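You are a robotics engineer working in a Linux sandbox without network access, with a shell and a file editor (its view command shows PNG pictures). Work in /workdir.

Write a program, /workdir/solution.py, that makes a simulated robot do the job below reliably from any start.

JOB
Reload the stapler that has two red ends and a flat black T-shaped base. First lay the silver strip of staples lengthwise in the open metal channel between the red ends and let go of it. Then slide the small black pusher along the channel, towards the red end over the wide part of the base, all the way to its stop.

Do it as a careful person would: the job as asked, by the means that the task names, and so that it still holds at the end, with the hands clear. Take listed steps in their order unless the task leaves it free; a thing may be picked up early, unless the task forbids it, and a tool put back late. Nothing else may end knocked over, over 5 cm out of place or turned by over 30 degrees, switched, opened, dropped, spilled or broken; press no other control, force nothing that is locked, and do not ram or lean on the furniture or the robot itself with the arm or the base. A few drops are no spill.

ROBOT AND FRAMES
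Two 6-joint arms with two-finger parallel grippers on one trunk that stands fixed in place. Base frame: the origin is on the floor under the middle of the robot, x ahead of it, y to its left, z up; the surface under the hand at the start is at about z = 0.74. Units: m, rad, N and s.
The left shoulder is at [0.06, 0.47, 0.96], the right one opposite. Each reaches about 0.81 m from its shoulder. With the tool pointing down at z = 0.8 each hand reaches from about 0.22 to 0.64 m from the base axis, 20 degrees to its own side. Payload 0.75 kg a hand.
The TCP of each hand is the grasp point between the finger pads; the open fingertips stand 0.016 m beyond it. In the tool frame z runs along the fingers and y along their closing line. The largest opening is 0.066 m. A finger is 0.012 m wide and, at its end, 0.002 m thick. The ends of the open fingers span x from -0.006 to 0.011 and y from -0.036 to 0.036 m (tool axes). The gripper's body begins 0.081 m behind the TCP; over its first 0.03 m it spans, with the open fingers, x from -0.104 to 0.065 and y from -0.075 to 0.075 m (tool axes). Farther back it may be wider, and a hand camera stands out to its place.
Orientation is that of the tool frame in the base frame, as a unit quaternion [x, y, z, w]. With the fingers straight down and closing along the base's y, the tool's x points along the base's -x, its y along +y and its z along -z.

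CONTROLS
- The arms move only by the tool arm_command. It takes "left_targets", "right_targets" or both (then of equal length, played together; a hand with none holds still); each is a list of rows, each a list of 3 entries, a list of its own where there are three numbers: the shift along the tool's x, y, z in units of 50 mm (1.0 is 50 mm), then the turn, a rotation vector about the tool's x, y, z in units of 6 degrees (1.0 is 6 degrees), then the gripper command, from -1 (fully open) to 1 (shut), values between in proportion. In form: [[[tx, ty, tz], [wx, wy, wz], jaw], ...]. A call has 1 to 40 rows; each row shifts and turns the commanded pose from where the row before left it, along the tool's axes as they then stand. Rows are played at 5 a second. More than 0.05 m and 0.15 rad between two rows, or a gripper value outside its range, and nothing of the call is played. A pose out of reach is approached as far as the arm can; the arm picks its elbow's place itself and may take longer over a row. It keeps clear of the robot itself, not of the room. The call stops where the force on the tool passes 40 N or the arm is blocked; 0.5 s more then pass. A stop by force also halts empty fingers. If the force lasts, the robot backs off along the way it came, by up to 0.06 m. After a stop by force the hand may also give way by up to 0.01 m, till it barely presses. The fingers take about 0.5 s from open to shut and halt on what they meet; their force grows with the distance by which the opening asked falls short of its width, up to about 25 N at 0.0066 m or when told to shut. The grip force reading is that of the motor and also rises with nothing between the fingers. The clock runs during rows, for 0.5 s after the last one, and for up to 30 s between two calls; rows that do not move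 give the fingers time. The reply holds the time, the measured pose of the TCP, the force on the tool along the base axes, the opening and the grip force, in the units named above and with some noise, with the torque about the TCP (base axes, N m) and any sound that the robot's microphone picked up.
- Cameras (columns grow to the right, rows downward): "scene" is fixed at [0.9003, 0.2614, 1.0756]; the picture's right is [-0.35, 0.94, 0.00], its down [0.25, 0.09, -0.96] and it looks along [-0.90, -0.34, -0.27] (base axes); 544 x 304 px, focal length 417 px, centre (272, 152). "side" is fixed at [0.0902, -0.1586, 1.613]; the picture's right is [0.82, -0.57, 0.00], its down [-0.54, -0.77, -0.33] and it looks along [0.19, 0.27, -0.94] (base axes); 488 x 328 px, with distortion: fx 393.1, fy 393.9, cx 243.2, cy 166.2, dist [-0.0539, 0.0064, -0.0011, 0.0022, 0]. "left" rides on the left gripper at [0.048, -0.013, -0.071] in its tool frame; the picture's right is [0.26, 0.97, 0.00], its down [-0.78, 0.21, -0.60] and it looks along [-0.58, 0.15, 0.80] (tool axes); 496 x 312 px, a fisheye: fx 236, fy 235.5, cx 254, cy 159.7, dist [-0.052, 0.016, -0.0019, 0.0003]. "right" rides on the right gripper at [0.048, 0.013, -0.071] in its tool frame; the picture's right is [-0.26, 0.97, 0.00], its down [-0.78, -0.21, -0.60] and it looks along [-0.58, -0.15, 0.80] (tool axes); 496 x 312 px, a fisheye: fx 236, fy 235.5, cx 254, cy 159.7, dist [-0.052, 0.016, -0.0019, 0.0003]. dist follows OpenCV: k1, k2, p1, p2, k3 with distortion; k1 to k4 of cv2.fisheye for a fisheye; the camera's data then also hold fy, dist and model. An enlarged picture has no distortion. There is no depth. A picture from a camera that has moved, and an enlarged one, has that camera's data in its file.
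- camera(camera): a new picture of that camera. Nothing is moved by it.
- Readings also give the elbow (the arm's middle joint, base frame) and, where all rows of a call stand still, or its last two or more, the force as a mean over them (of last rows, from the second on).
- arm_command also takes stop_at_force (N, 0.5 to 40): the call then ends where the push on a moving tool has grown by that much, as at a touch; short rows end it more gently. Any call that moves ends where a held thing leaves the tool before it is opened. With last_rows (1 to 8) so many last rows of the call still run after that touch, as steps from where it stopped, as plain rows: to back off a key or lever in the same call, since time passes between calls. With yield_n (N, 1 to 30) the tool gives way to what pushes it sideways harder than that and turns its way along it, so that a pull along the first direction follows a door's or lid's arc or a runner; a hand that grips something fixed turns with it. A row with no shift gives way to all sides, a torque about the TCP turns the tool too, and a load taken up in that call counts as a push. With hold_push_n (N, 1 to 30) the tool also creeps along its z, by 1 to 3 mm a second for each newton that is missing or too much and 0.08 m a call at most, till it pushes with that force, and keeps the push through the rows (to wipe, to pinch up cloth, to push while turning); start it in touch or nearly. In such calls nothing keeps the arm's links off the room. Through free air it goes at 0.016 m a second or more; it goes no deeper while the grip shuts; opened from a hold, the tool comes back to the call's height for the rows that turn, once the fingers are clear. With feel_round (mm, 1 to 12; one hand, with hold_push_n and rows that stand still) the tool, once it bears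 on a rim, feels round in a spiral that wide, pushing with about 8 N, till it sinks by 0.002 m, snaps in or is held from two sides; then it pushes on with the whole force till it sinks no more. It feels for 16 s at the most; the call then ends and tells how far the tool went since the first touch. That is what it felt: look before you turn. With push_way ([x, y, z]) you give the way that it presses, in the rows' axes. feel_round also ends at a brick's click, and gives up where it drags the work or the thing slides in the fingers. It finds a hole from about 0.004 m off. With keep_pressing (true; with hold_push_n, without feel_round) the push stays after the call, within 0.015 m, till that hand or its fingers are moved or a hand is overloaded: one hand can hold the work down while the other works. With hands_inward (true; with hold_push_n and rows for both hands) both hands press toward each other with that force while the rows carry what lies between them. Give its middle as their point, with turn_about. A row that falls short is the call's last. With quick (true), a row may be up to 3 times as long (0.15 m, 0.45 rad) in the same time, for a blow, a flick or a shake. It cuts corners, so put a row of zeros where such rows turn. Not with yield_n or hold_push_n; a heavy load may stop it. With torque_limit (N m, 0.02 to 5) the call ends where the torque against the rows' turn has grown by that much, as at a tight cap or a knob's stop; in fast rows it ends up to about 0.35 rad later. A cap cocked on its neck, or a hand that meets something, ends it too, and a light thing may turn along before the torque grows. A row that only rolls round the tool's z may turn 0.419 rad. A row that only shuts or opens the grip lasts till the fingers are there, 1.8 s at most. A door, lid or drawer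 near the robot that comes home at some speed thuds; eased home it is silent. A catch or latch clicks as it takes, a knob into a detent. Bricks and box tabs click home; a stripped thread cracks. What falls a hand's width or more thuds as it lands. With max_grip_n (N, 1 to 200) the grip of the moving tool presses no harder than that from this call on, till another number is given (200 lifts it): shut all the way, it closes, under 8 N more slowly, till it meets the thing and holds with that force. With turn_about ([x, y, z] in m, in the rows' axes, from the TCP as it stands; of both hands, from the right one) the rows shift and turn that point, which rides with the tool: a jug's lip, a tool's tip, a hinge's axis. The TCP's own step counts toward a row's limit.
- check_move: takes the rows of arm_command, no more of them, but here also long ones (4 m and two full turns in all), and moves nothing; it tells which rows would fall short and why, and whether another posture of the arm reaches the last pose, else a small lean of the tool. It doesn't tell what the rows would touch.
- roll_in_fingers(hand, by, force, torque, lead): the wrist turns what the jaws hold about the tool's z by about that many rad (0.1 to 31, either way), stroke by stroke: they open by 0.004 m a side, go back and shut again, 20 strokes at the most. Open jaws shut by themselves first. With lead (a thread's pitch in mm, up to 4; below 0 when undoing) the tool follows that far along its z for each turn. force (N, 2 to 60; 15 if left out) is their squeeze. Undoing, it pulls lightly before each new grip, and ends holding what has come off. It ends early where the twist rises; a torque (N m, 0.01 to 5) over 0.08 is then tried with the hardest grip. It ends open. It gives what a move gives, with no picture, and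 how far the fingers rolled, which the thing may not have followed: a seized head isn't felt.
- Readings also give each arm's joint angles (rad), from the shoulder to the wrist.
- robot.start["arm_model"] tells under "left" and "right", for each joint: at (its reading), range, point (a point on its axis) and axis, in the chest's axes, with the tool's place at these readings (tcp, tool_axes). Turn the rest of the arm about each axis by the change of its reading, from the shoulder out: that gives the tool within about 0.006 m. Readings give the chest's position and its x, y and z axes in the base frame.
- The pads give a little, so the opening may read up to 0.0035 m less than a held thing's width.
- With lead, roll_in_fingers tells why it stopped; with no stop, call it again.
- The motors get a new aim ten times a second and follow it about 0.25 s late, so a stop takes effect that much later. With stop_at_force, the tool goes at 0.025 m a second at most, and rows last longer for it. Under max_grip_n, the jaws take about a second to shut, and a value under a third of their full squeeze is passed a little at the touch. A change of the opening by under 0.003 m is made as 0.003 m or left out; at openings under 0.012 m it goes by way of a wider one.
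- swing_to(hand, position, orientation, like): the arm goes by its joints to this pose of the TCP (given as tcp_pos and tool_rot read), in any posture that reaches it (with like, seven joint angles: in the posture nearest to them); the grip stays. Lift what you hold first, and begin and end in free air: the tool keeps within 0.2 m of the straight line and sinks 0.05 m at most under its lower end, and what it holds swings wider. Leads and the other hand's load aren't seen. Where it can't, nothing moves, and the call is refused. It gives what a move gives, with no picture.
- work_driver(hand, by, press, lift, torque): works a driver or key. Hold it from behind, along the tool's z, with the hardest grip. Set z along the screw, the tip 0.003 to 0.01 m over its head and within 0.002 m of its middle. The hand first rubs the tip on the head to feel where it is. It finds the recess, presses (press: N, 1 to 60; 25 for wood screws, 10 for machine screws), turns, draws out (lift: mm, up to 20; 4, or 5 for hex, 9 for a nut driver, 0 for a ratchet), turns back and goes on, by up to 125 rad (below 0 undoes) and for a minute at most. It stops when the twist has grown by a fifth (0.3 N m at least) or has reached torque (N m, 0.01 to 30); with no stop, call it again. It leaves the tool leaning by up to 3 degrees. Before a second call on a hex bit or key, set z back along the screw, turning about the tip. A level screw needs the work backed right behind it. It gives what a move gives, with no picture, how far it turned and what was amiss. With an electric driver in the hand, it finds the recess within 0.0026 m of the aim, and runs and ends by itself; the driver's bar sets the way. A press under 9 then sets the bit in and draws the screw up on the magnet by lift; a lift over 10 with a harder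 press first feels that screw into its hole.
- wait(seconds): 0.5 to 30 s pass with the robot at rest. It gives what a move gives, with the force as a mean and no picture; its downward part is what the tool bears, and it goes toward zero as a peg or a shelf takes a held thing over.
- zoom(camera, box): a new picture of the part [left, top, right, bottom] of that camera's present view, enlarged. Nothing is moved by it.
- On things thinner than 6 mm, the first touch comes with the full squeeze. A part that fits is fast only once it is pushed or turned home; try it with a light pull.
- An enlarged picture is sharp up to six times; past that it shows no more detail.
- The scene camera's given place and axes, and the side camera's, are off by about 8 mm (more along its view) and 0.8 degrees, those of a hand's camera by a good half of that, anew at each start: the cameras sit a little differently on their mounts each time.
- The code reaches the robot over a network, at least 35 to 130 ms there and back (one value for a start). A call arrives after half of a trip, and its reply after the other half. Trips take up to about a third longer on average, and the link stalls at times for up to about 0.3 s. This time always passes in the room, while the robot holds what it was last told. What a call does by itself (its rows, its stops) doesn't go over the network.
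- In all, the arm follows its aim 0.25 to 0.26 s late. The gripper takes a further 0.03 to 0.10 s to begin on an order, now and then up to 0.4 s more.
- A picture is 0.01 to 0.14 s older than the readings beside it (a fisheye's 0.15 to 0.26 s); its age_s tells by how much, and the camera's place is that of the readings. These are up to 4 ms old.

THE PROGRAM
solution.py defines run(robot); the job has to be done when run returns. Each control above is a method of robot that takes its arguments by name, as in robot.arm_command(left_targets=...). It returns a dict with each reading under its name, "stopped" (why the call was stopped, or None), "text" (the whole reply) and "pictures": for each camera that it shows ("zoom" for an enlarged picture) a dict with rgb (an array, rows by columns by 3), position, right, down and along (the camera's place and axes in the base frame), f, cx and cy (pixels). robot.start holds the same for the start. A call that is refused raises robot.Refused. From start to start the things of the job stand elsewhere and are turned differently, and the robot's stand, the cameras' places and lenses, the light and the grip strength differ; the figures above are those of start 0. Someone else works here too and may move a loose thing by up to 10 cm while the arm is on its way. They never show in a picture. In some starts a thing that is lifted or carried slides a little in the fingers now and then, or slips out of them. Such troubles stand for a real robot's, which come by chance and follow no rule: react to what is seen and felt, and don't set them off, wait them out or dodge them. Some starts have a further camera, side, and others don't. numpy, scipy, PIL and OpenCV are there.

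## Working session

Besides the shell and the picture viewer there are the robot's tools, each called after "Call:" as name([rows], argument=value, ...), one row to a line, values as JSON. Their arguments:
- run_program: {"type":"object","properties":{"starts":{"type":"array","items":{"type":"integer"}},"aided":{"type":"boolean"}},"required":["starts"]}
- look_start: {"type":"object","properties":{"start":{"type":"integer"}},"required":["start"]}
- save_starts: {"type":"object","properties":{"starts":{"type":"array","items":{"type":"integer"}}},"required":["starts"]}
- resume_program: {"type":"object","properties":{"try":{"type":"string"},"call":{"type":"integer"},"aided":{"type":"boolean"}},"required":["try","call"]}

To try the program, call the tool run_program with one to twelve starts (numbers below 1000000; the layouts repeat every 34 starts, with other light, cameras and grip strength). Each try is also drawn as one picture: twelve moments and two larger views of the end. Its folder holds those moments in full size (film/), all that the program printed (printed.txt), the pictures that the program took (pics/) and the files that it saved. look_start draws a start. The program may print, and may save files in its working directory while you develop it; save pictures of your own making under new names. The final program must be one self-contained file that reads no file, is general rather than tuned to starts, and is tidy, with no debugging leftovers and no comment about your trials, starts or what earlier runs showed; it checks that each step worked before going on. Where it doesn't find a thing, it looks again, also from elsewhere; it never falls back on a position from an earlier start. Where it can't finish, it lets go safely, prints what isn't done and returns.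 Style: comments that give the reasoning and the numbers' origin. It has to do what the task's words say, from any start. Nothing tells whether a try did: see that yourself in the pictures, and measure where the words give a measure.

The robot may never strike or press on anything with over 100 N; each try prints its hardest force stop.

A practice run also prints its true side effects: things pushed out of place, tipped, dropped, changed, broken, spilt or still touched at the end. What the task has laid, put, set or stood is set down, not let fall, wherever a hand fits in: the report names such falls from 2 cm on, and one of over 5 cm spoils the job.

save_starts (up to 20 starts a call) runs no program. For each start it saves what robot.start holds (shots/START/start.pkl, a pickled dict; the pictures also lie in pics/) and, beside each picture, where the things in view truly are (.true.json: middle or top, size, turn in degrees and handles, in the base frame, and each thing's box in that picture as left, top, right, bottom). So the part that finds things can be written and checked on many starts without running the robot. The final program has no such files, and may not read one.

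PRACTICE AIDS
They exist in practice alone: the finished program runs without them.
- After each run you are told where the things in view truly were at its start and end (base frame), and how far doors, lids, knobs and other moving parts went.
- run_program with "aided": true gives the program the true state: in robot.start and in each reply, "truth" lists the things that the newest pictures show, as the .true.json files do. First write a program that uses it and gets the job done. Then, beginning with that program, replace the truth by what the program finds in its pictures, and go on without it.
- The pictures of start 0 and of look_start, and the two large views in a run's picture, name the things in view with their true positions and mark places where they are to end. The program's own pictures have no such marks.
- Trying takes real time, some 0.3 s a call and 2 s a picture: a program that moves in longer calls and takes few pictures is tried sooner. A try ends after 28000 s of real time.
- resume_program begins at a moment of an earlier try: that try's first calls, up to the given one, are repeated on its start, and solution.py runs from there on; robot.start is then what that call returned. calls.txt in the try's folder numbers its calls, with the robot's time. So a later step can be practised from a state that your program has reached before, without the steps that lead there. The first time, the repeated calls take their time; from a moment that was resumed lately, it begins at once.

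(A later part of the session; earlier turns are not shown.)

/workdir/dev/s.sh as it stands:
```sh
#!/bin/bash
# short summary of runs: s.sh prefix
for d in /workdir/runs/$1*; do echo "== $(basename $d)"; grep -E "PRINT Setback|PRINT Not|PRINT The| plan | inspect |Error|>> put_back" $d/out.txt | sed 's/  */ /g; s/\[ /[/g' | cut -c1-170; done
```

Call:
run_program(starts=[15,24,32,4,5,6,7,9], aided=true)

```text
start 15: the program ran to its end; ended at 193 s after 108 calls; force stops 0; side effects: none; picture: runs/009_start15/film.png
truly, at the start (base frame, m): staple strip middle [0.541, 0.251, 0.744], turned -155.0 degrees; booklet stapler staple channel top [0.396, -0.085, 0.776], turned 135.0 degrees; booklet stapler staple pusher middle [0.346, -0.134, 0.793], slid to 0.0 (shut 0.0, open 0.046); rubber stamp middle [0.375, -0.332, 0.753], turned -135.0 degrees; gift tag middle [0.526, -0.37, 0.741], turned -130.0 degrees; rubber stamp middle [0.283, -0.339, 0.753], turned -129.0 degrees; gift tag middle [0.589, -0.306, 0.741], turned -139.0 degrees; open ink pad middle [0.424, -0.453, 0.747], turned -135.0 degrees; booklet stapler arm middle [0.446, -0.035, 0.785], turned to -0.0 degrees (shut 0.0, open 5.0); booklet stapler middle [0.417, -0.064, 0.765], turned 135.0 degrees; eyelet press lever middle [0.708, -0.453, 0.941], turned to -0.0 degrees (shut 0.0, open 46.0); ink cube middle [0.679, -0.085, 0.755], turned -145.0 degrees; card scrap middle [0.346, -0.559, 0.741], turned -150.0 degrees; envelope middle [0.191, -0.46, 0.741], turned -133.0 degrees; eyelet press ram middle [0.733, -0.478, 0.822], slid to 0.0 (shut 0.0, open 0.024); stamp platform lid middle [0.772, -0.221, 0.762], turned to -0.8 degrees (shut 0.0, open 168.0)
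truly, at the end (base frame, m): staple strip middle [0.418, -0.062, 0.78], turned -45.0 degrees; booklet stapler staple channel top [0.396, -0.085, 0.776], turned 135.0 degrees; booklet stapler staple pusher middle [0.379, -0.102, 0.793], slid to 0.046 (shut 0.0, open 0.046); open ink pad middle [0.424, -0.453, 0.747], turned -135.0 degrees; rubber stamp middle [0.283, -0.339, 0.753], turned -129.0 degrees; rubber stamp middle [0.375, -0.332, 0.753], turned -135.0 degrees; card scrap middle [0.346, -0.559, 0.741], turned -150.0 degrees; envelope middle [0.191, -0.46, 0.741], turned -133.0 degrees; gift tag middle [0.526, -0.37, 0.741], turned -130.0 degrees; wax seal stamp middle [0.318, -0.7, 0.782], turned -135.0 degrees; wax spoon middle [0.437, -0.719, 0.796], turned -135.0 degrees; corner rounder middle [0.566, -0.594, 0.8], turned -127.0 degrees; gift tag middle [0.589, -0.306, 0.741], turned -139.0 degrees; powdered card middle [0.071, -0.594, 0.741], turned -137.0 degrees; eyelet press lever middle [0.708, -0.453, 0.941], turned to -0.0 degrees (shut 0.0, open 46.0); heat gun power switch middle [0.224, -0.79, 0.799], turned to -0.0 degrees (shut 0.0, open 40.0)
truly, parts that move: booklet stapler staple pusher slides from 0 (shut) to 46 (open) mm: 0 at the start, 0 to 46 on the way, 46 at the end; booklet stapler arm turns from 0 (shut) to 5 (open) degrees: -0 at the start, -0 to -0 on the way, -0 at the end; eyelet press lever turns from 0 (shut) to 46 (open) degrees: -0 at the start, -0 to -0 on the way, -0 at the end; eyelet press ram slides from 0 (shut) to 24 (open) mm: 0 at the start, 0 to 0 on the way, 0 at the end; stamp platform lid turns from 0 (shut) to 168 (open) degrees: -0.8 at the start, -0.8 to -0.8 on the way, -0.8 at the end; corner rounder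 lever turns from 0 (shut) to 46 (open) degrees: -0 at the start, -0 to -0 on the way, -0 at the end; heat gun power switch turns from 0 (shut) to 40 (open) degrees: -0 at the start, -0 to -0 on the way, -0 at the end
Setback: the strip is not where it was
Done: the strip lies in the channel and the pusher is at its stop.

start 24: the program ran to its end; ended at 166 s after 90 calls; force stops 0; side effects: none; picture: runs/009_start24/film.png
truly, at the start (base frame, m): staple strip middle [0.588, 0.258, 0.744], turned -142.0 degrees; booklet stapler staple channel top [0.396, -0.085, 0.776], turned 135.0 degrees; booklet stapler staple pusher middle [0.346, -0.134, 0.793], slid to 0.0 (shut 0.0, open 0.046); booklet stapler arm middle [0.446, -0.035, 0.785], turned to -0.0 degrees (shut 0.0, open 5.0); booklet stapler middle [0.417, -0.064, 0.765], turned 135.0 degrees; rubber stamp middle [0.375, -0.332, 0.753], turned -135.0 degrees; rubber stamp middle [0.283, -0.339, 0.753], turned -129.0 degrees; gift tag middle [0.526, -0.37, 0.741], turned -130.0 degrees; gift tag middle [0.589, -0.306, 0.741], turned -139.0 degrees; open ink pad middle [0.424, -0.453, 0.747], turned -135.0 degrees
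truly, at the end (base frame, m): staple strip middle [0.42, -0.063, 0.78], turned -45.0 degrees; booklet stapler staple channel top [0.395, -0.084, 0.776], turned 135.0 degrees; booklet stapler staple pusher middle [0.378, -0.101, 0.793], slid to 0.046 (shut 0.0, open 0.046); open ink pad middle [0.424, -0.453, 0.747], turned -135.0 degrees; rubber stamp middle [0.283, -0.339, 0.753], turned -129.0 degrees; rubber stamp middle [0.375, -0.332, 0.753], turned -135.0 degrees; card scrap middle [0.346, -0.559, 0.741], turned -150.0 degrees; envelope middle [0.191, -0.46, 0.741], turned -133.0 degrees; gift tag middle [0.526, -0.37, 0.741], turned -130.0 degrees; corner rounder lever middle [0.558, -0.646, 0.912], turned to -0.0 degrees (shut 0.0, open 46.0); wax seal stamp middle [0.318, -0.7, 0.782], turned -135.0 degrees; corner rounder ram middle [0.571, -0.655, 0.822], slid to -0.0 (shut 0.0, open 0.024); wax spoon middle [0.437, -0.719, 0.796], turned -135.0 degrees; corner rounder middle [0.566, -0.594, 0.8], turned -127.0 degrees; gift tag middle [0.589, -0.306, 0.741], turned -139.0 degrees; eyelet press lever middle [0.708, -0.453, 0.941], turned to -0.0 degrees (shut 0.0, open 46.0)
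truly, parts that move: booklet stapler staple pusher slides from 0 (shut) to 46 (open) mm: 0 at the start, 0 to 46 on the way, 46 at the end; booklet stapler arm turns from 0 (shut) to 5 (open) degrees: -0 at the start, -0 to 0.1 on the way, -0 at the end; corner rounder lever turns from 0 (shut) to 46 (open) degrees: -0 at the start, -0 to -0 on the way, -0 at the end; eyelet press lever turns from 0 (shut) to 46 (open) degrees: -0 at the start, -0 to -0 on the way, -0 at the end; heat gun power switch turns from 0 (shut) to 40 (open) degrees: -0 at the start, -0 to -0 on the way, -0 at the end; corner rounder ram slides from 0 (shut) to 24 (open) mm: -0 at the start, -0 to -0 on the way, -0 at the end; dies drawer slides from 0 (shut) to 304 (open) mm: 0 at the start, 0 to 0 on the way, 0 at the end; stamp platform lid turns from 0 (shut) to 168 (open) degrees: -0.8 at the start, -0.8 to -0.8 on the way, -0.8 at the end
Done: the strip lies in the channel and the pusher is at its stop.

start 32: the program ran to its end; ended at 147 s after 92 calls; force stops 0; side effects: none; picture: runs/009_start32/film.png
truly, at the start (base frame, m): staple strip middle [0.489, 0.216, 0.744], turned 16.0 degrees; booklet stapler staple channel top [0.396, -0.085, 0.776], turned 135.0 degrees; booklet stapler staple pusher middle [0.346, -0.134, 0.793], slid to 0.0 (shut 0.0, open 0.046); rubber stamp middle [0.375, -0.332, 0.753], turned -135.0 degrees; booklet stapler arm middle [0.446, -0.035, 0.785], turned to -0.0 degrees (shut 0.0, open 5.0); rubber stamp middle [0.283, -0.339, 0.753], turned -129.0 degrees; booklet stapler middle [0.417, -0.064, 0.765], turned 135.0 degrees; gift tag middle [0.526, -0.37, 0.741], turned -130.0 degrees; gift tag middle [0.589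, -0.306, 0.741], turned -139.0 degrees; open ink pad middle [0.424, -0.453, 0.747], turned -135.0 degrees; envelope middle [0.191, -0.46, 0.741], turned -133.0 degrees; ink cube middle [0.679, -0.085, 0.755], turned -145.0 degrees; eyelet press lever middle [0.708, -0.453, 0.941], turned to -0.0 degrees (shut 0.0, open 46.0); card scrap middle [0.346, -0.559, 0.741], turned -150.0 degrees
truly, at the end (base frame, m): staple strip middle [0.419, -0.063, 0.78], turned -44.0 degrees; booklet stapler staple channel top [0.396, -0.085, 0.776], turned 135.0 degrees; booklet stapler staple pusher middle [0.379, -0.102, 0.793], slid to 0.0457 (shut 0.0, open 0.046); open ink pad middle [0.424, -0.453, 0.747], turned -135.0 degrees; rubber stamp middle [0.283, -0.339, 0.753], turned -129.0 degrees; rubber stamp middle [0.375, -0.332, 0.753], turned -135.0 degrees; card scrap middle [0.346, -0.559, 0.741], turned -150.0 degrees; envelope middle [0.191, -0.46, 0.741], turned -133.0 degrees; gift tag middle [0.526, -0.37, 0.741], turned -130.0 degrees; corner rounder lever middle [0.558, -0.646, 0.912], turned to -0.0 degrees (shut 0.0, open 46.0); wax seal stamp middle [0.318, -0.7, 0.782], turned -135.0 degrees; corner rounder ram middle [0.571, -0.655, 0.822], slid to -0.0 (shut 0.0, open 0.024); wax spoon middle [0.437, -0.719, 0.796], turned -135.0 degrees; corner rounder middle [0.566, -0.594, 0.8], turned -127.0 degrees; gift tag middle [0.589, -0.306, 0.741], turned -139.0 degrees; powdered card middle [0.071, -0.594, 0.741], turned -137.0 degrees
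truly, parts that move: booklet stapler staple pusher slides from 0 (shut) to 46 (open) mm: 0 at the start, 0 to 45.7 on the way, 45.7 at the end; booklet stapler arm turns from 0 (shut) to 5 (open) degrees: -0 at the start, -0 to -0 on the way, -0 at the end; eyelet press lever turns from 0 (shut) to 46 (open) degrees: -0 at the start, -0 to -0 on the way, -0 at the end; corner rounder lever turns from 0 (shut) to 46 (open) degrees: -0 at the start, -0 to -0 on the way, -0 at the end; corner rounder ram slides from 0 (shut) to 24 (open) mm: -0 at the start, -0 to -0 on the way, -0 at the end; stamp platform lid turns from 0 (shut) to 168 (open) degrees: -0.8 at the start, -0.8 to -0.8 on the way, -0.8 at the end
Done: the strip lies in the channel and the pusher is at its stop.

start 4: the program ran to its end; ended at 111 s after 76 calls; force stops 0; side effects: none; picture: runs/009_start4/film.png
truly, at the start (base frame, m): staple strip middle [0.261, 0.152, 0.744], turned 129.0 degrees; booklet stapler staple channel top [0.34, -0.13, 0.776], turned 180.0 degrees; booklet stapler staple pusher middle [0.34, -0.2, 0.793], slid to 0.0 (shut 0.0, open 0.046); booklet stapler arm middle [0.34, -0.06, 0.785], turned to -0.0 degrees (shut 0.0, open 5.0); rubber stamp middle [0.44, -0.39, 0.753], turned -84.0 degrees; rubber stamp middle [0.5, -0.32, 0.753], turned -90.0 degrees; booklet stapler middle [0.34, -0.1, 0.765], turned 180.0 degrees; envelope middle [0.46, -0.54, 0.741], turned -88.0 degrees; open ink pad middle [0.62, -0.37, 0.747], turned -90.0 degrees; ink cube middle [0.54, 0.07, 0.755], turned -100.0 degrees; card scrap middle [0.64, -0.5, 0.741], turned -105.0 degrees; card blank middle [0.46, 0.21, 0.741], turned -91.0 degrees; gift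 tag middle [0.633, -0.24, 0.741], turned -85.0 degrees; gift tag middle [0.633, -0.15, 0.741], turned -94.0 degrees; corner rounder lever middle [0.851, -0.412, 0.912], turned to -0.0 degrees (shut 0.0, open 46.0); wax seal stamp middle [0.72, -0.62, 0.782], turned -90.0 degrees
truly, at the end (base frame, m): staple strip middle [0.341, -0.097, 0.78], turned 180.0 degrees; booklet stapler staple channel top [0.34, -0.129, 0.776], turned 180.0 degrees; booklet stapler staple pusher middle [0.34, -0.153, 0.793], slid to 0.046 (shut 0.0, open 0.046); rubber stamp middle [0.44, -0.39, 0.753], turned -84.0 degrees; card blank middle [0.46, 0.37, 0.741], turned -88.0 degrees; envelope middle [0.46, -0.54, 0.741], turned -88.0 degrees; card scrap middle [0.47, 0.54, 0.741], turned -80.0 degrees; rubber stamp middle [0.5, -0.32, 0.753], turned -90.0 degrees; card scrap middle [0.46, 0.62, 0.742], turned -65.0 degrees; card scrap middle [0.47, 0.63, 0.741], turned -110.0 degrees; die press die lid middle [0.6, 0.576, 0.8], turned to -0.7 degrees (shut 0.0, open 115.0); die press cutting plate middle [0.6, 0.58, 0.791], slid to 0.0 (shut 0.0, open 0.28); card blank middle [0.46, 0.21, 0.741], turned -91.0 degrees; open ink pad middle [0.62, -0.37, 0.747], turned -90.0 degrees; powdered card middle [0.47, -0.72, 0.741], turned -92.0 degrees; card scrap middle [0.64, -0.5, 0.741], turned -105.0 degrees
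truly, parts that move: booklet stapler staple pusher slides from 0 (shut) to 46 (open) mm: 0 at the start, 0 to 46 on the way, 46 at the end; booklet stapler arm turns from 0 (shut) to 5 (open) degrees: -0 at the start, -0 to -0 on the way, -0 at the end; corner rounder lever turns from 0 (shut) to 46 (open) degrees: -0 at the start, -0 to -0 on the way, -0 at the end; die press die lid turns from 0 (shut) to 115 (open) degrees: -0.7 at the start, -0.7 to -0.7 on the way, -0.7 at the end; die press cutting plate slides from 0 (shut) to 280 (open) mm: 0 at the start, 0 to 0 on the way, 0 at the end; stamp platform lid turns from 0 (shut) to 168 (open) degrees: -0.8 at the start, -0.8 to -0.8 on the way, -0.8 at the end
Done: the strip lies in the channel and the pusher is at its stop.

start 5: the program ran to its end; ended at 114 s after 66 calls; force stops 0; side effects: none; picture: runs/009_start5/film.png
truly, at the start (base frame, m): staple strip middle [0.321, 0.395, 0.744], turned -173.0 degrees; booklet stapler staple channel top [0.34, -0.03, 0.776], turned 180.0 degrees; booklet stapler staple pusher middle [0.34, -0.1, 0.793], slid to 0.0 (shut 0.0, open 0.046); card blank middle [0.46, 0.31, 0.741], turned -91.0 degrees; card blank middle [0.46, 0.47, 0.741], turned -88.0 degrees; ink cube middle [0.54, 0.17, 0.755], turned -100.0 degrees; booklet stapler arm middle [0.34, 0.04, 0.785], turned to -0.0 degrees (shut 0.0, open 5.0); card blank middle [0.62, 0.35, 0.741], turned -91.0 degrees; booklet stapler middle [0.34, 0.0, 0.765], turned 180.0 degrees; die press crank middle [0.74, 0.526, 0.912], turned to 0.0 degrees (shut 0.0, open 360.0); stamp platform lid middle [0.702, 0.14, 0.762], turned to -0.8 degrees (shut 0.0, open 168.0); rubber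 stamp middle [0.5, -0.22, 0.753], turned -90.0 degrees; rubber stamp middle [0.44, -0.29, 0.753], turned -84.0 degrees; stamp platform middle [0.71, 0.14, 0.753], turned -90.0 degrees; heart punch lever middle [0.837, 0.348, 0.922], turned to -0.0 degrees (shut 0.0, open 46.0); card scrap middle [0.47, 0.64, 0.741], turned -80.0 degrees
truly, at the end (base frame, m): staple strip middle [0.341, 0.002, 0.78], turned 0.0 degrees; booklet stapler staple channel top [0.34, -0.03, 0.776], turned 180.0 degrees; booklet stapler staple pusher middle [0.34, -0.054, 0.793], slid to 0.046 (shut 0.0, open 0.046); envelope middle [0.46, -0.44, 0.741], turned -88.0 degrees; card blank middle [0.46, 0.47, 0.741], turned -88.0 degrees; rubber stamp middle [0.44, -0.29, 0.753], turned -84.0 degrees; card blank middle [0.46, 0.31, 0.741], turned -91.0 degrees; powdered card middle [0.47, -0.62, 0.741], turned -92.0 degrees; card scrap middle [0.47, 0.64, 0.741], turned -80.0 degrees; rubber stamp middle [0.5, -0.22, 0.753], turned -90.0 degrees; card scrap middle [0.46, 0.72, 0.742], turned -65.0 degrees; card blank middle [0.62, 0.35, 0.741], turned -91.0 degrees; card scrap middle [0.64, -0.4, 0.741], turned -105.0 degrees; card scrap middle [0.47, 0.73, 0.741], turned -110.0 degrees; die press die lid middle [0.6, 0.676, 0.8], turned to -0.7 degrees (shut 0.0, open 115.0); die press cutting plate middle [0.6, 0.68, 0.791], slid to 0.0 (shut 0.0, open 0.28)
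truly, parts that move: booklet stapler staple pusher slides from 0 (shut) to 46 (open) mm: 0 at the start, 0 to 46 on the way, 46 at the end; booklet stapler arm turns from 0 (shut) to 5 (open) degrees: -0 at the start, -0 to -0 on the way, -0 at the end; die press crank turns from 0 (shut) to 360 (open) degrees: 0 at the start, 0 to 0 on the way, 0 at the end; stamp platform lid turns from 0 (shut) to 168 (open) degrees: -0.8 at the start, -0.8 to -0.8 on the way, -0.8 at the end; heart punch lever turns from 0 (shut) to 46 (open) degrees: -0 at the start, -0 to -0 on the way, -0 at the end; die press die lid turns from 0 (shut) to 115 (open) degrees: -0.7 at the start, -0.7 to -0.7 on the way, -0.7 at the end; die press cutting plate slides from 0 (shut) to 280 (open) mm: 0 at the start, 0 to 0 on the way, 0 at the end
Done: the strip lies in the channel and the pusher is at its stop.

start 6: the program ran to its end; ended at 117 s after 72 calls; force stops 0; side effects: none; picture: runs/009_start6/film.png
truly, at the start (base frame, m): staple strip middle [0.289, 0.188, 0.744], turned -95.0 degrees; booklet stapler staple channel top [0.34, -0.03, 0.776], turned -180.0 degrees; booklet stapler staple pusher middle [0.34, -0.1, 0.793], slid to 0.0 (shut 0.0, open 0.046); booklet stapler arm middle [0.34, 0.04, 0.785], turned to -0.0 degrees (shut 0.0, open 5.0); booklet stapler middle [0.34, 0.0, 0.765], turned -180.0 degrees; rubber stamp middle [0.44, -0.29, 0.753], turned -84.0 degrees; rubber stamp middle [0.5, -0.22, 0.753], turned -90.0 degrees; ink cube middle [0.54, 0.17, 0.755], turned -100.0 degrees; card blank middle [0.46, 0.31, 0.741], turned -91.0 degrees
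truly, at the end (base frame, m): staple strip middle [0.34, 0.002, 0.78], turned 0.0 degrees; booklet stapler staple channel top [0.34, -0.03, 0.776], turned -180.0 degrees; booklet stapler staple pusher middle [0.34, -0.054, 0.793], slid to 0.046 (shut 0.0, open 0.046); envelope middle [0.46, -0.44, 0.741], turned -88.0 degrees; card blank middle [0.46, 0.47, 0.741], turned -88.0 degrees; rubber stamp middle [0.44, -0.29, 0.753], turned -84.0 degrees; card blank middle [0.46, 0.31, 0.741], turned -91.0 degrees; powdered card middle [0.47, -0.62, 0.741], turned -92.0 degrees; card scrap middle [0.47, 0.64, 0.741], turned -80.0 degrees; rubber stamp middle [0.5, -0.22, 0.753], turned -90.0 degrees; card scrap middle [0.46, 0.72, 0.742], turned -65.0 degrees; card blank middle [0.62, 0.35, 0.741], turned -91.0 degrees; card scrap middle [0.47, 0.73, 0.741], turned -110.0 degrees; card scrap middle [0.64, -0.4, 0.741], turned -105.0 degrees; die press die lid middle [0.6, 0.676, 0.8], turned to -0.7 degrees (shut 0.0, open 115.0); die press cutting plate middle [0.6, 0.68, 0.791], slid to 0.0 (shut 0.0, open 0.28)
truly, parts that move: booklet stapler staple pusher slides from 0 (shut) to 46 (open) mm: 0 at the start, 0 to 46 on the way, 46 at the end; booklet stapler arm turns from 0 (shut) to 5 (open) degrees: -0 at the start, -0 to -0 on the way, -0 at the end; die press die lid turns from 0 (shut) to 115 (open) degrees: -0.7 at the start, -0.7 to -0.7 on the way, -0.7 at the end; die press cutting plate slides from 0 (shut) to 280 (open) mm: 0 at the start, 0 to 0 on the way, 0 at the end; stamp platform lid turns from 0 (shut) to 168 (open) degrees: -0.8 at the start, -0.8 to -0.8 on the way, -0.8 at the end
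Done: the strip lies in the channel and the pusher is at its stop.

start 7: the program ran to its end; ended at 102 s after 61 calls; force stops 0; side effects: none; picture: runs/009_start7/film.png
truly, at the start (base frame, m): staple strip middle [0.316, 0.316, 0.744], turned -86.0 degrees; booklet stapler staple channel top [0.34, -0.08, 0.776], turned -180.0 degrees; booklet stapler staple pusher middle [0.34, -0.15, 0.793], slid to 0.0 (shut 0.0, open 0.046); booklet stapler arm middle [0.34, -0.01, 0.785], turned to -0.0 degrees (shut 0.0, open 5.0); booklet stapler middle [0.34, -0.05, 0.765], turned -180.0 degrees; card blank middle [0.46, 0.26, 0.741], turned -91.0 degrees; ink cube middle [0.54, 0.12, 0.755], turned -100.0 degrees; rubber stamp middle [0.5, -0.27, 0.753], turned -90.0 degrees; rubber stamp middle [0.44, -0.34, 0.753], turned -84.0 degrees; card blank middle [0.46, 0.42, 0.741], turned -88.0 degrees; gift tag middle [0.633, -0.19, 0.741], turned -85.0 degrees; gift tag middle [0.633, -0.1, 0.741], turned -94.0 degrees; card blank middle [0.62, 0.3, 0.741], turned -91.0 degrees; open ink pad middle [0.62, -0.32, 0.747], turned -90.0 degrees; stamp platform lid middle [0.702, 0.09, 0.762], turned to -0.8 degrees (shut 0.0, open 168.0)
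truly, at the end (base frame, m): staple strip middle [0.34, -0.048, 0.78], turned 0.0 degrees; booklet stapler staple channel top [0.342, -0.08, 0.776], turned -180.0 degrees; booklet stapler staple pusher middle [0.342, -0.104, 0.793], slid to 0.0459 (shut 0.0, open 0.046); rubber stamp middle [0.44, -0.34, 0.753], turned -84.0 degrees; card blank middle [0.46, 0.42, 0.741], turned -88.0 degrees; envelope middle [0.46, -0.49, 0.741], turned -88.0 degrees; card scrap middle [0.47, 0.59, 0.741], turned -80.0 degrees; card blank middle [0.46, 0.26, 0.741], turned -91.0 degrees; rubber stamp middle [0.5, -0.27, 0.753], turned -90.0 degrees; card scrap middle [0.46, 0.67, 0.742], turned -65.0 degrees; powdered card middle [0.47, -0.67, 0.741], turned -92.0 degrees; card scrap middle [0.47, 0.68, 0.741], turned -110.0 degrees; die press die lid middle [0.6, 0.626, 0.8], turned to -0.7 degrees (shut 0.0, open 115.0); die press cutting plate middle [0.6, 0.63, 0.791], slid to 0.0 (shut 0.0, open 0.28); card scrap middle [0.64, -0.45, 0.741], turned -105.0 degrees; open ink pad middle [0.62, -0.32, 0.747], turned -90.0 degrees
truly, parts that move: booklet stapler staple pusher slides from 0 (shut) to 46 (open) mm: 0 at the start, 0 to 45.9 on the way, 45.9 at the end; booklet stapler arm turns from 0 (shut) to 5 (open) degrees: -0 at the start, -0 to 0.3 on the way, -0 at the end; stamp platform lid turns from 0 (shut) to 168 (open) degrees: -0.8 at the start, -0.8 to -0.8 on the way, -0.8 at the end; die press die lid turns from 0 (shut) to 115 (open) degrees: -0.7 at the start, -0.7 to -0.7 on the way, -0.7 at the end; die press cutting plate slides from 0 (shut) to 280 (open) mm: 0 at the start, 0 to 0 on the way, 0 at the end
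Done: the strip lies in the channel and the pusher is at its stop.

start 9: the program ran to its end; ended at 82 s after 63 calls; force stops 0; side effects: none; picture: runs/009_start9/film.png
truly, at the start (base frame, m): staple strip middle [0.238, 0.239, 0.744], turned -16.0 degrees; booklet stapler staple channel top [0.34, -0.08, 0.776], turned 180.0 degrees; booklet stapler staple pusher middle [0.34, -0.15, 0.793], slid to 0.0 (shut 0.0, open 0.046); booklet stapler arm middle [0.34, -0.01, 0.785], turned to -0.0 degrees (shut 0.0, open 5.0); booklet stapler middle [0.34, -0.05, 0.765], turned 180.0 degrees; rubber stamp middle [0.5, -0.27, 0.753], turned -90.0 degrees; rubber stamp middle [0.44, -0.34, 0.753], turned -84.0 degrees; ink cube middle [0.54, 0.12, 0.755], turned -100.0 degrees; card blank middle [0.46, 0.26, 0.741], turned -91.0 degrees; gift tag middle [0.633, -0.19, 0.741], turned -85.0 degrees; gift tag middle [0.633, -0.1, 0.741], turned -94.0 degrees; open ink pad middle [0.62, -0.32, 0.747], turned -90.0 degrees; envelope middle [0.46, -0.49, 0.741], turned -88.0 degrees; card blank middle [0.46, 0.42, 0.741], turned -88.0 degrees; card blank middle [0.62, 0.3, 0.741], turned -91.0 degrees; stamp platform lid middle [0.702, 0.09, 0.762], turned to -0.8 degrees (shut 0.0, open 168.0)
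truly, at the end (base frame, m): staple strip middle [0.238, 0.239, 0.744], turned -16.0 degrees; booklet stapler staple channel top [0.34, -0.08, 0.776], turned 180.0 degrees; booklet stapler staple pusher middle [0.34, -0.15, 0.793], slid to 0.0 (shut 0.0, open 0.046); envelope middle [0.46, -0.49, 0.741], turned -88.0 degrees; rubber stamp middle [0.44, -0.34, 0.753], turned -84.0 degrees; card blank middle [0.46, 0.42, 0.741], turned -88.0 degrees; card scrap middle [0.47, 0.59, 0.741], turned -80.0 degrees; card blank middle [0.46, 0.26, 0.741], turned -91.0 degrees; rubber stamp middle [0.5, -0.27, 0.753], turned -90.0 degrees; card scrap middle [0.46, 0.67, 0.742], turned -65.0 degrees; powdered card middle [0.47, -0.67, 0.741], turned -92.0 degrees; card scrap middle [0.47, 0.68, 0.741], turned -110.0 degrees; die press die lid middle [0.6, 0.626, 0.8], turned to -0.7 degrees (shut 0.0, open 115.0); die press cutting plate middle [0.6, 0.63, 0.791], slid to 0.0 (shut 0.0, open 0.28); card scrap middle [0.64, -0.45, 0.741], turned -105.0 degrees; open ink pad middle [0.62, -0.32, 0.747], turned -90.0 degrees
truly, parts that move: booklet stapler staple pusher slides from 0 (shut) to 46 (open) mm: 0 at the start, 0 to 0 on the way, 0 at the end; booklet stapler arm turns from 0 (shut) to 5 (open) degrees: -0 at the start, -0 to -0 on the way, -0 at the end; stamp platform lid turns from 0 (shut) to 168 (open) degrees: -0.8 at the start, -0.8 to -0.8 on the way, -0.8 at the end; die press die lid turns from 0 (shut) to 115 (open) degrees: -0.7 at the start, -0.7 to -0.7 on the way, -0.7 at the end; die press cutting plate slides from 0 (shut) to 280 (open) mm: 0 at the start, 0 to 0 on the way, 0 at the end
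Setback: neither hand can get at the strip and bring it to the stapler
Setback: neither hand can get at the strip and bring it to the stapler
Setback: neither hand can get at the strip and bring it to the stapler
Setback: neither hand can get at the strip and bring it to the stapler
Setback: neither hand can get at the strip and bring it to the stapler
Setback: neither hand can get at the strip and bring it to the stapler
Setback: neither hand can get at the strip and bring it to the stapler
Setback: neither hand can get at the strip and bring it to the stapler
Setback: neither hand can get at the strip and bring it to the stapler
Setback: neither hand can get at the strip and bring it to the stapler
Setback: neither hand can get at the strip and bring it to the stapler
Setback: neither hand can get at the strip and bring it to the stapler
Setback: neither hand can get at the strip and bring it to the stapler
Setback: neither hand can get at the strip and bring it to the stapler
Not done: the strip is not in the channel, and the pusher is not at its stop.
```

```bash
cd /workdir && dev/s.sh 009 | uniq; sed 's/  */ /g; s/\[ /[/g' runs/009_start9/out.txt | cut -c1-200 | head -20; cat dev/t7.py; cat dev/t4.py | head -40
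```

```text
== 009_start15
 plan left 0.94 strip [561.8 254.6 748. 0. 0. -64.4] grasp [0. 0. -4.2 -0. -8. 0. ] target [55. 85. 20. 0. 0. 0.] cpu 11.0
PRINT Setback: the strip is not where it was
 plan left 1.08 strip [492.2 207.5 748. 0. 0. -70.2] grasp [0. 0. -4.2 -0. -8. 0. ] target [55. 85. 20. 0. 0. 0.] cpu 11.1
 plan right 1.47 strip [397.3 39.3 763.4 -0.2 0. -135.5] grasp [0. 0. -4.2 -0. 16. -0. ] target [-20. 0. 44. 0. 0. 180.] cpu 0.6
 inspect right travel 0.001 loaded True ends [[-71. 0.1 36.5] [29. 0.3 36.3]] cpu 0.9
 inspect right travel 0.04575 loaded True ends [[-56.5 0.3 38.1] [43.5 0.5 37.1]] cpu 0.8
== 009_start24
 plan left 1.09 strip [589.6 253.2 748.2 0. 0. -51.7] grasp [0. 0. -4.2 -0. -8. 0. ] target [55. 85. 20. 0. 0. 0.] cpu 10.8
 plan right 1.62 strip [396.9 42.4 759.8 -0.2 0.1 -135.3] grasp [0. 0. -4.2 -0. 16. -0. ] target [-20. 0. 44. 0. 0. 180.] cpu 0.6
 inspect right travel 0.00125 loaded True ends [[-70.7 -2.3 36.8] [29.3 -1.9 36.9]] cpu 0.9
 inspect right travel 0.0455 loaded True ends [[-54.8 -2.8 34.2] [45.2 -2.4 35. ]] cpu 0.9
== 009_start32
 plan left 0.74 strip [488.6 211.5 748.7 0. 0. 106.5] grasp [0. 0. -4.2 -0. -8. 0. ] target [55. 85. 20. 0. 0. 0.] cpu 10.2
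 plan right 1.16 strip [392.5 31.2 761. -0.1 -0. -135.1] grasp [0. 0. -4.2 -0. 16. -0. ] target [-20. 0. 44. 0. 0. 180.] cpu 0.5
 inspect right travel 0.0015 loaded True ends [[-70.9 -2.9 36.3] [29. 2.1 36.4]] cpu 0.8
 inspect right travel 0.04575 loaded True ends [[-56.2 -2.2 37.3] [43.7 -0.1 36.9]] cpu 0.9
== 009_start4
 plan left 1.22 strip [258.4 147.8 751.2 0. 0. -140.5] grasp [0. 0. -4.2 -0. -24. 0. ] target [-20. 0. 44. 0. 0. 180.] cpu 0.5
 inspect right travel -0.0015 loaded True ends [[-76. 0. 36.4] [24. 0.2 36.3]] cpu 0.9
 inspect right travel 0.046 loaded True ends [[-55.4 -1.3 36.5] [44.6 -1.7 36.9]] cpu 0.8
== 009_start5
 plan left 0.0 strip [305. 393.4 751.2 0. 0. 97.3] grasp [0. 0. -4.2 -0. -8. 0. ] target [-20. 0. 44. 0. 0. 180.] cpu 0.5
 inspect right travel -0.00125 loaded True ends [[-74.2 -0.8 36.1] [25.8 -2.8 35.7]] cpu 0.8
 inspect right travel 0.046 loaded True ends [[-57. -0.2 39.5] [43. -0.6 37.9]] cpu 0.8
== 009_start6
 plan left 0.0 strip [296.6 187.9 748.9 0. 0. 175.6] grasp [0. 0. -4.2 -0. -8. 0. ] target [-20. 0. 44. 0. 0. 180.] cpu 0.4
 inspect right travel -0.00125 loaded True ends [[-77.9 -0.6 35.8] [22.1 -2.3 35.8]] cpu 0.8
 inspect right travel 0.04575 loaded True ends [[-54.3 -0.2 33.8] [45.7 0. 35.1]] cpu 0.8
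== 009_start7
 plan left 0.56 strip [313.2 317.2 754.8 0. 0. -175.3] grasp [0. 0. -4.2 -0. -24. 0. ] target [-20. 0. 44. 0. 0. 180.] cpu 0.5
 inspect right travel -0.00075 loaded True ends [[-71.7 1.1 36. ] [28.3 0.4 35.6]] cpu 0.9
 inspect right travel 0.04575 loaded True ends [[-55.3 0.1 35.8] [44.7 0.5 35.9]] cpu 0.8
== 009_start9
PRINT Setback: neither hand can get at the strip and bring it to the stapler
PRINT Not done: the strip is not in the channel, and the pusher is not at its stop.
>> recover
>> calibrate left
 TRUTH staple strip [0.238, 0.239, 0.744] -16.0
 TRUTH booklet stapler [0.34, -0.05, 0.765] 180.0
#1 t=5.2 left move [-0.2 331.2 -22.5 -0.7 -0.6 0.2] miss [-1.2 -1.7 -1.3] w 0.0659 F [12.2, -1.9, 2.6]
#2 fit0 fit_fingers [3.5 -1.7 2.9 -0.1 0. 0.2] 1.0
>> calibrate right
#3 t=10.0 right move [-42.8 -266.9 -38.5 0.5 -0.5 -0.1] miss [-2.3 1.7 -0.8] w 0.0659 F [12.3, 2.3, 1.8]
#4 fit1 fit_fingers [5.3 -4.4 1.1 -0. 0. 0.1] 0.8507462686567164
#5 t=13.1 right move [2.3 -1.7 0.8 -0.5 -0.2 -34.9] miss [1.3 -0.7 0.2] w 0.0659 F [2.9, -0.6, -4.0]
#6 fit2 fit_fingers [5.3 -4.4 1.1 -0.1 0. 0.1] 1.0
#8 fit3 fit_stapler [2.9 -1.4 2.1 0.1 -0. -1.4] 
 find_stapler [333.5 -55.7 740. 0. 0. 89.6] cpu 0.6
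>> find_strip
#10 fit4 fit_strip [-2. 9.1 -3.1 0.6 -0.1 -1.8] 
>> approach
PRINT Setback: neither hand can get at the strip and bring it to the stapler
>> recover
#12 fit5 fit_stapler [3. -1.5 2.1 0.1 -0.1 -1.4] 
 find_stapler [333.5 -55.7 740. 0. 0. 89.6] cpu 0.6
import sys
_b=sys.argv;sys.argv=sys.argv[:1]
exec(open('dev/t4.py').read());exec(open('src/c_arm.py').read())
class Rb: pass
seen=set()
for s in range(34):
    r=Rb();r.start=pickle.load(open(f'shots/{s}/start.pkl','rb'));W,S=truth(s)
    k=tuple((W[:2,3]*50).round())
    if k in seen: continue
    seen.add(k)
    a=Arm(r,'left')
    if s==0: print(a.limits,a.pivots)
    out=f'{s:2d} {W[:2,3]} '
    for yaw,sg in((180,1),(0,-1)):
        for lean in(10,15,20,25,30):
            P=W@shift(-.015,0,.07)@turn(z=yaw*DEG)@turn(x=np.pi)@turn(y=sg*lean*DEG)@inv(TIP)
            out+=f'{a.ease(P):5.2f} '
        q=a.solve(P,a.joints);q[5]=(q[5]+np.pi)%(2*np.pi)-np.pi
        out+=str(q)+'|'
    print(out)
import sys,json,glob
_a=sys.argv
__name__='x'
exec(open('dev/t1.py').read())
def truth(s):
    T={}
    for f in glob.glob(f'shots/{s}/pics/*.true.json'):
        j=json.load(open(f))
        for t in (j if isinstance(j,list) else j.get('things',j)): T[t['name']]=t
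    b=T['booklet stapler'];s=T['staple strip']
    return shift(*b['centre'][:2],.74)@turn(z=(b['yaw']-90)*DEG), shift(*s['centre'][:2],.748)@turn(z=(s['yaw']+90)*DEG)
if __name__=='x' and len(_a)>1:
  for s in eval(_a[1]):
    st=pickle.load(open(f'shots/{s}/start.pkl','rb'));W,S=truth(s)
    line=f'{s:3d}'
    for cam in('scene','side'):
        if cam not in st['pictures']: continue
        d=st['pictures'][cam];p=Picture(d,camera_pose(d));t=time.time()
        g=stapler_guesses(p)
        line+=f' | {cam} W{len(g)} '+(str(d6(W,g[0])[[0,1,5]].round(0)) if g else '-')
        g=strip_guesses(p)
        e=[norm(d6(S,x)[:2]) for x in g]
        line+=f' S{len(g)} '+(f'k={np.argmin(e)} {min(e):.0f}mm {(d6(S,g[np.argmin(e)])[5]+90)%180-90:.0f}deg' if g else '-')
    print(line)
```

View /workdir/runs/009_start9/film.png

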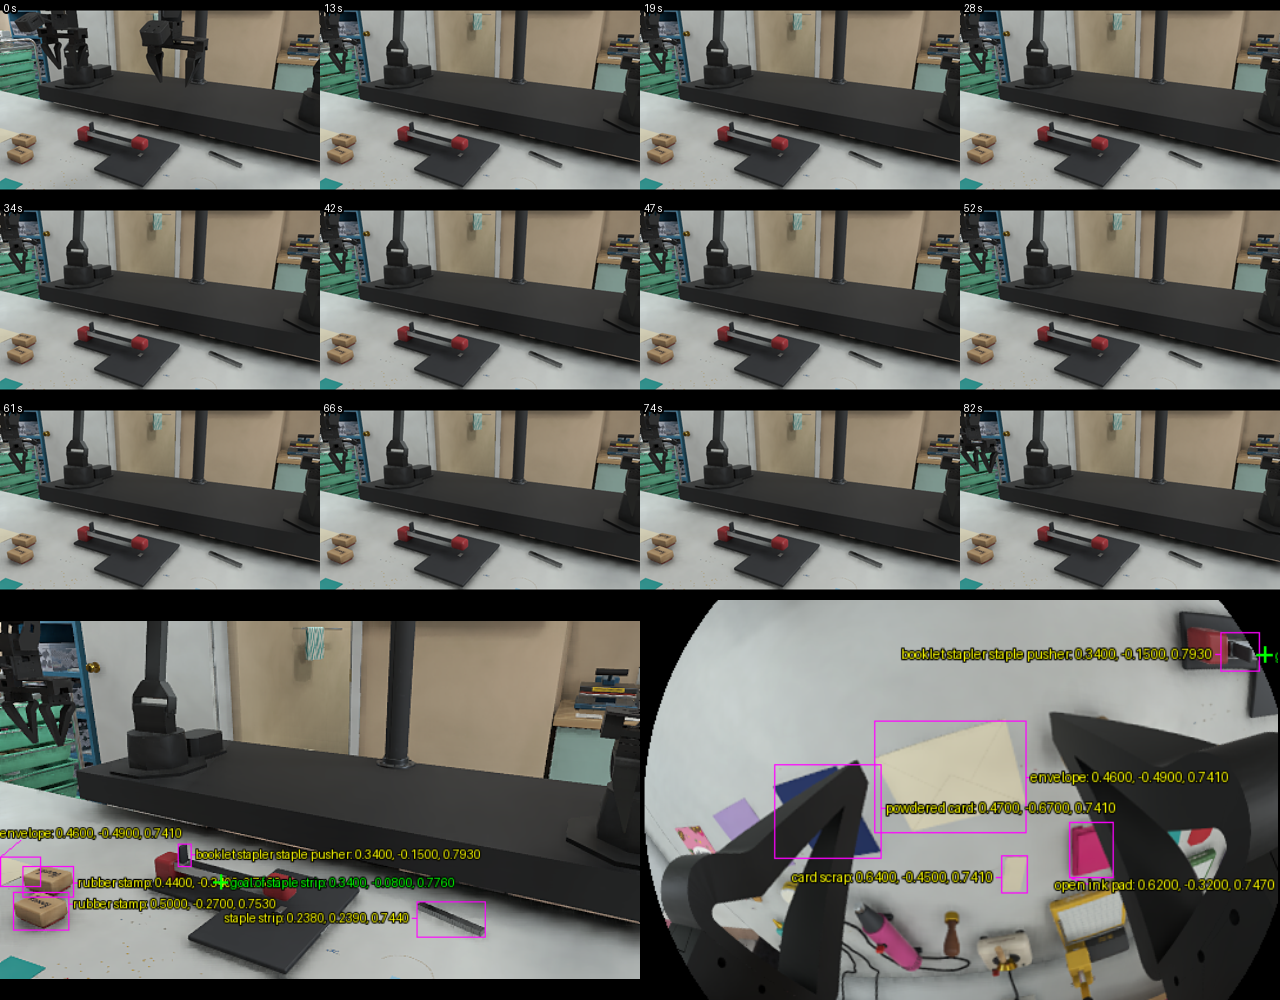

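```bash
cd /workdir && for d in runs/009* runs/008_start{1,2,3,8,14}; do echo "== $d"; grep -E "see_stapler.*grasp" $d/out.txt | sed 's/  */ /g; s/\[ /[/g; s/.*ends/ends/; s/cpu.*//' ; done | cut -c1-150
```

```text
== runs/009_start15
ends [[24.4 70.1 78.9] [124.4 69.3 78.2]] grasp [-0.1 0.5 -4.1 0. -8. 0.2] 
ends [[4.6 84. 39.4] [104.6 83.9 39.1]] grasp [-0.1 0.5 -4.1 -0. -7.9 0.3] 
ends [[47. -16.5 77.7] [-53. -15.2 76.9]] grasp [-0.5 -0.6 -4.3 -0.4 16. -0.1] 
ends [[26. -0.7 71.2] [-74. 0.4 71.2]] grasp [-4.5 -0.8 -4.2 -0.7 15.9 0. ] 
ends [[34.7 -0.4 55.2] [-65.3 -0.7 55.7]] grasp [-0.6 -0.6 -4.3 -0.2 16.3 -0.1] 
ends [[30.4 -1. 45.9] [-69.6 0.3 45.7]] grasp [-0.4 -0.9 -4.2 -0.8 15.9 0.2] 
== runs/009_start24
ends [[2. 79.5 76. ] [101.9 79.1 75.1]] grasp [-1.8 0.3 -2.2 -0. -6.8 -0.3] 
ends [[3.3 86.6 37.6] [103.3 85.9 37.3]] grasp [-1.8 0.3 -2.2 0.1 -6.8 -0.3] 
ends [[44. -13. 77.3] [-56. -13.5 74. ]] grasp [0.3 -0.5 -5.8 -1.1 16.4 0.3] 
ends [[31.2 -0.7 75.5] [-68.8 0. 73.9]] grasp [0.6 -0.6 -5.8 -1.1 15.8 0.4] 
ends [[30.3 -0.6 57.3] [-69.7 -0.2 56.9]] grasp [0.7 -0.9 -5.7 -0.9 15.4 0.4] 
ends [[29. 0.5 46.4] [-71. 0.6 47.2]] grasp [0.8 -0.4 -5.7 -0.4 15.4 0.2] 
== runs/009_start32
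ends [[16.8 80.9 79.8] [116.8 81.6 81.1]] grasp [-4.3 0.2 -4.8 -0.2 -8.7 0.2] 
ends [[4.5 85.7 37.5] [104.5 86. 37. ]] grasp [-4.2 0.3 -4.9 -0.1 -9. 0.3] 
ends [[34.1 -9.3 79.3] [-65.9 -10. 78.9]] grasp [-1. -0.7 -4.4 -0.6 15.7 0.2] 
ends [[30.9 0.4 72.9] [-69.1 0.2 72.2]] grasp [-1. -0.5 -4.4 -0.3 15.7 0.1] 
ends [[30.5 -0. 55.3] [-69.5 0.1 55.2]] grasp [-1. -0.6 -4.4 -0.3 15.7 0.1] 
ends [[30.7 -0.1 46. ] [-69.3 0.2 46.1]] grasp [-1. -0.5 -4.4 -0.5 15.7 0.2] 
== runs/009_start4
ends [[52.5 -10.3 72. ] [-47.5 -10.5 72.3]] grasp [0.6 0.4 -3.4 -0.4 -24. 0.2] 
ends [[30.3 -0.1 70.3] [-69.7 -0.9 70.2]] grasp [0.6 0.3 -3.4 -0.5 -24.1 0.1] 
ends [[30. 0.1 51.7] [-70. 0.5 51.8]] grasp [0.6 0.3 -3.4 -0.5 -24. 0.2] 
ends [[29.4 -1.1 54. ] [-70.6 -1.1 54.4]] grasp [0.6 0.3 -3.3 -0.4 -24.1 0.2] 
ends [[30.6 0. 45.2] [-69.4 -0.5 45.1]] grasp [0.6 0.3 -3.3 -0.4 -24. 0.2] 
== runs/009_start5
ends [[26. 9.6 74.5] [-74. 7.6 74.4]] grasp [-1.1 0.4 -4. -0.1 -8. 0.3] 
ends [[32.1 0.2 69.2] [-67.9 -0.6 69.3]] grasp [-1.1 0.5 -3.9 0. -8. 0.2] 
ends [[30.1 -1.1 53.9] [-69.9 -0.7 53.6]] grasp [-1.1 0.4 -3.9 -0. -8. 0.3] 
ends [[28.8 -0.2 44.8] [-71.2 -0.1 44.5]] grasp [-1.1 0.4 -3.9 -0. -8. 0.2] 
== runs/009_start6
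ends [[28.4 -3.7 72.5] [-71.6 -5.2 74. ]] grasp [0.5 0.2 -4.4 0.1 -8.5 -0.1] 
ends [[28.4 -1.1 72.8] [-71.6 -2.2 72.8]] grasp [0.5 0.4 -4.4 0.3 -8.4 -0.2] 
ends [[31.7 -0.1 54.3] [-68.3 0.1 53.8]] grasp [0.5 0.2 -4.4 0.2 -8.4 -0.1] 
ends [[30.3 -0.3 43. ] [-69.7 -0.6 43. ]] grasp [0.5 0.3 -4.4 0.2 -8.4 -0.2] 
ends [[30.5 -0.5 43.5] [-69.5 0.1 43.4]] grasp [0.5 0.3 -4.4 0.2 -8.4 -0.1] 
ends [[29.8 -0.5 46.1] [-70.2 0.2 46.3]] grasp [0.5 0.2 -4.4 0.2 -8.4 -0.1] 
== runs/009_start7
ends [[25.4 -3.5 75.2] [-74.6 -3.1 75.5]] grasp [-0.3 0.3 -4.4 0.4 -24. -0.4] 
ends [[29.8 -0.1 68.8] [-70.2 -0.7 68.6]] grasp [-0.3 0.4 -4.3 0.4 -24. -0.5] 
ends [[31.2 -0.1 55.1] [-68.8 -0.4 55. ]] grasp [-0.3 0.3 -4.3 0.5 -24. -0.5] 
ends [[28.9 -0.6 45.9] [-71.1 -0.2 45.8]] grasp [-0.3 0.4 -4.3 0.4 -24. -0.5] 
== runs/009_start9
== runs/008_start1
ends [[28.9 5.3 75.2] [-71. 7.8 75.1]] grasp [-0.2 0.3 -4.3 -0.4 -23.9 -0.5] 
ends [[29.7 0. 69.2] [-70.3 -0.5 69.8]] grasp [-0.2 0.3 -4.4 -0.1 -23.9 -0.6] 
ends [[30.7 0.1 56.1] [-69.3 -1. 56. ]] grasp [-0.2 0.4 -4.4 -0.2 -23.9 -0.7] 
ends [[31.9 -1.6 46.8] [-68.1 -1.4 45.9]] grasp [-0.2 0.3 -4.4 -0.2 -23.9 -0.6] 
== runs/008_start2
ends [[43.8 9.8 72.5] [-55.9 17. 72.2]] grasp [-3. 0.4 -5.4 -0.4 -23.5 -0.1] 
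ends [[31.9 0.3 72.5] [-68.1 0.2 72.1]] grasp [-3. 0.3 -5.3 -0.3 -23.5 -0.2] 
ends [[30.5 -0.3 55.4] [-69.5 -1. 55.2]] grasp [-3. 0.4 -5.4 -0.3 -23.5 -0.3] 
ends [[28.7 0. 46.9] [-71.3 0.4 47.3]] grasp [-3. 0.3 -5.4 -0.3 -23.5 -0.1] 
== runs/008_start3
ends [[15.5 2.8 75.2] [-84.4 -1.2 76.5]] grasp [-0.3 0.4 -5. -0. -23.6 0.2] 
ends [[29.1 -0.8 70. ] [-70.9 -0.6 69.6]] grasp [-0.3 0.6 -5. -0.1 -23.6 0.1] 
ends [[30.4 -1.3 56.9] [-69.6 -0.7 56.5]] grasp [-0.3 0.4 -5. -0.4 -23.6 0.4] 
ends [[30. 0.4 47.3] [-70. 0.2 47.7]] grasp [-0.3 0.4 -5. -0.1 -23.6 0.3] 
== runs/008_start8
ends [[36.3 -4.6 74. ] [-63.6 -3.6 72. ]] grasp [-1.7 0.3 -3.7 1.5 -25. -0.5] 
ends [[34.6 -1.2 71.1] [-65.4 -1.2 71.8]] grasp [2.2 0.2 -3.2 1.2 -24.5 -0.3] 
ends [[30.3 0.5 52.9] [-69.7 0.3 53.9]] grasp [2.2 0.2 -3. 1.2 -24.2 -0.2] 
ends [[30.4 0.4 44.8] [-69.6 -0. 44. ]] grasp [2.2 0.3 -3.1 0.8 -24.2 -0.4] 
== runs/008_start14
ends [[27.7 16.7 71.2] [-72.3 13.7 70.7]] grasp [1.4 0.2 -4.2 0.2 -24.2 0. ] 
ends [[32.6 -1. 69.7] [-67.4 -2.4 68.4]] grasp [1.4 0.4 -4.2 0.2 -24.3 -0.1] 
ends [[29.6 0.6 54.3] [-70.4 1.2 54.9]] grasp [1.4 0.3 -4.2 0.1 -24.3 0.1] 
ends [[29.7 1.7 47.8] [-70.3 1.7 47.6]] grasp [1.4 0.3 -4.2 0.2 -24.2 -0.2] 
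```

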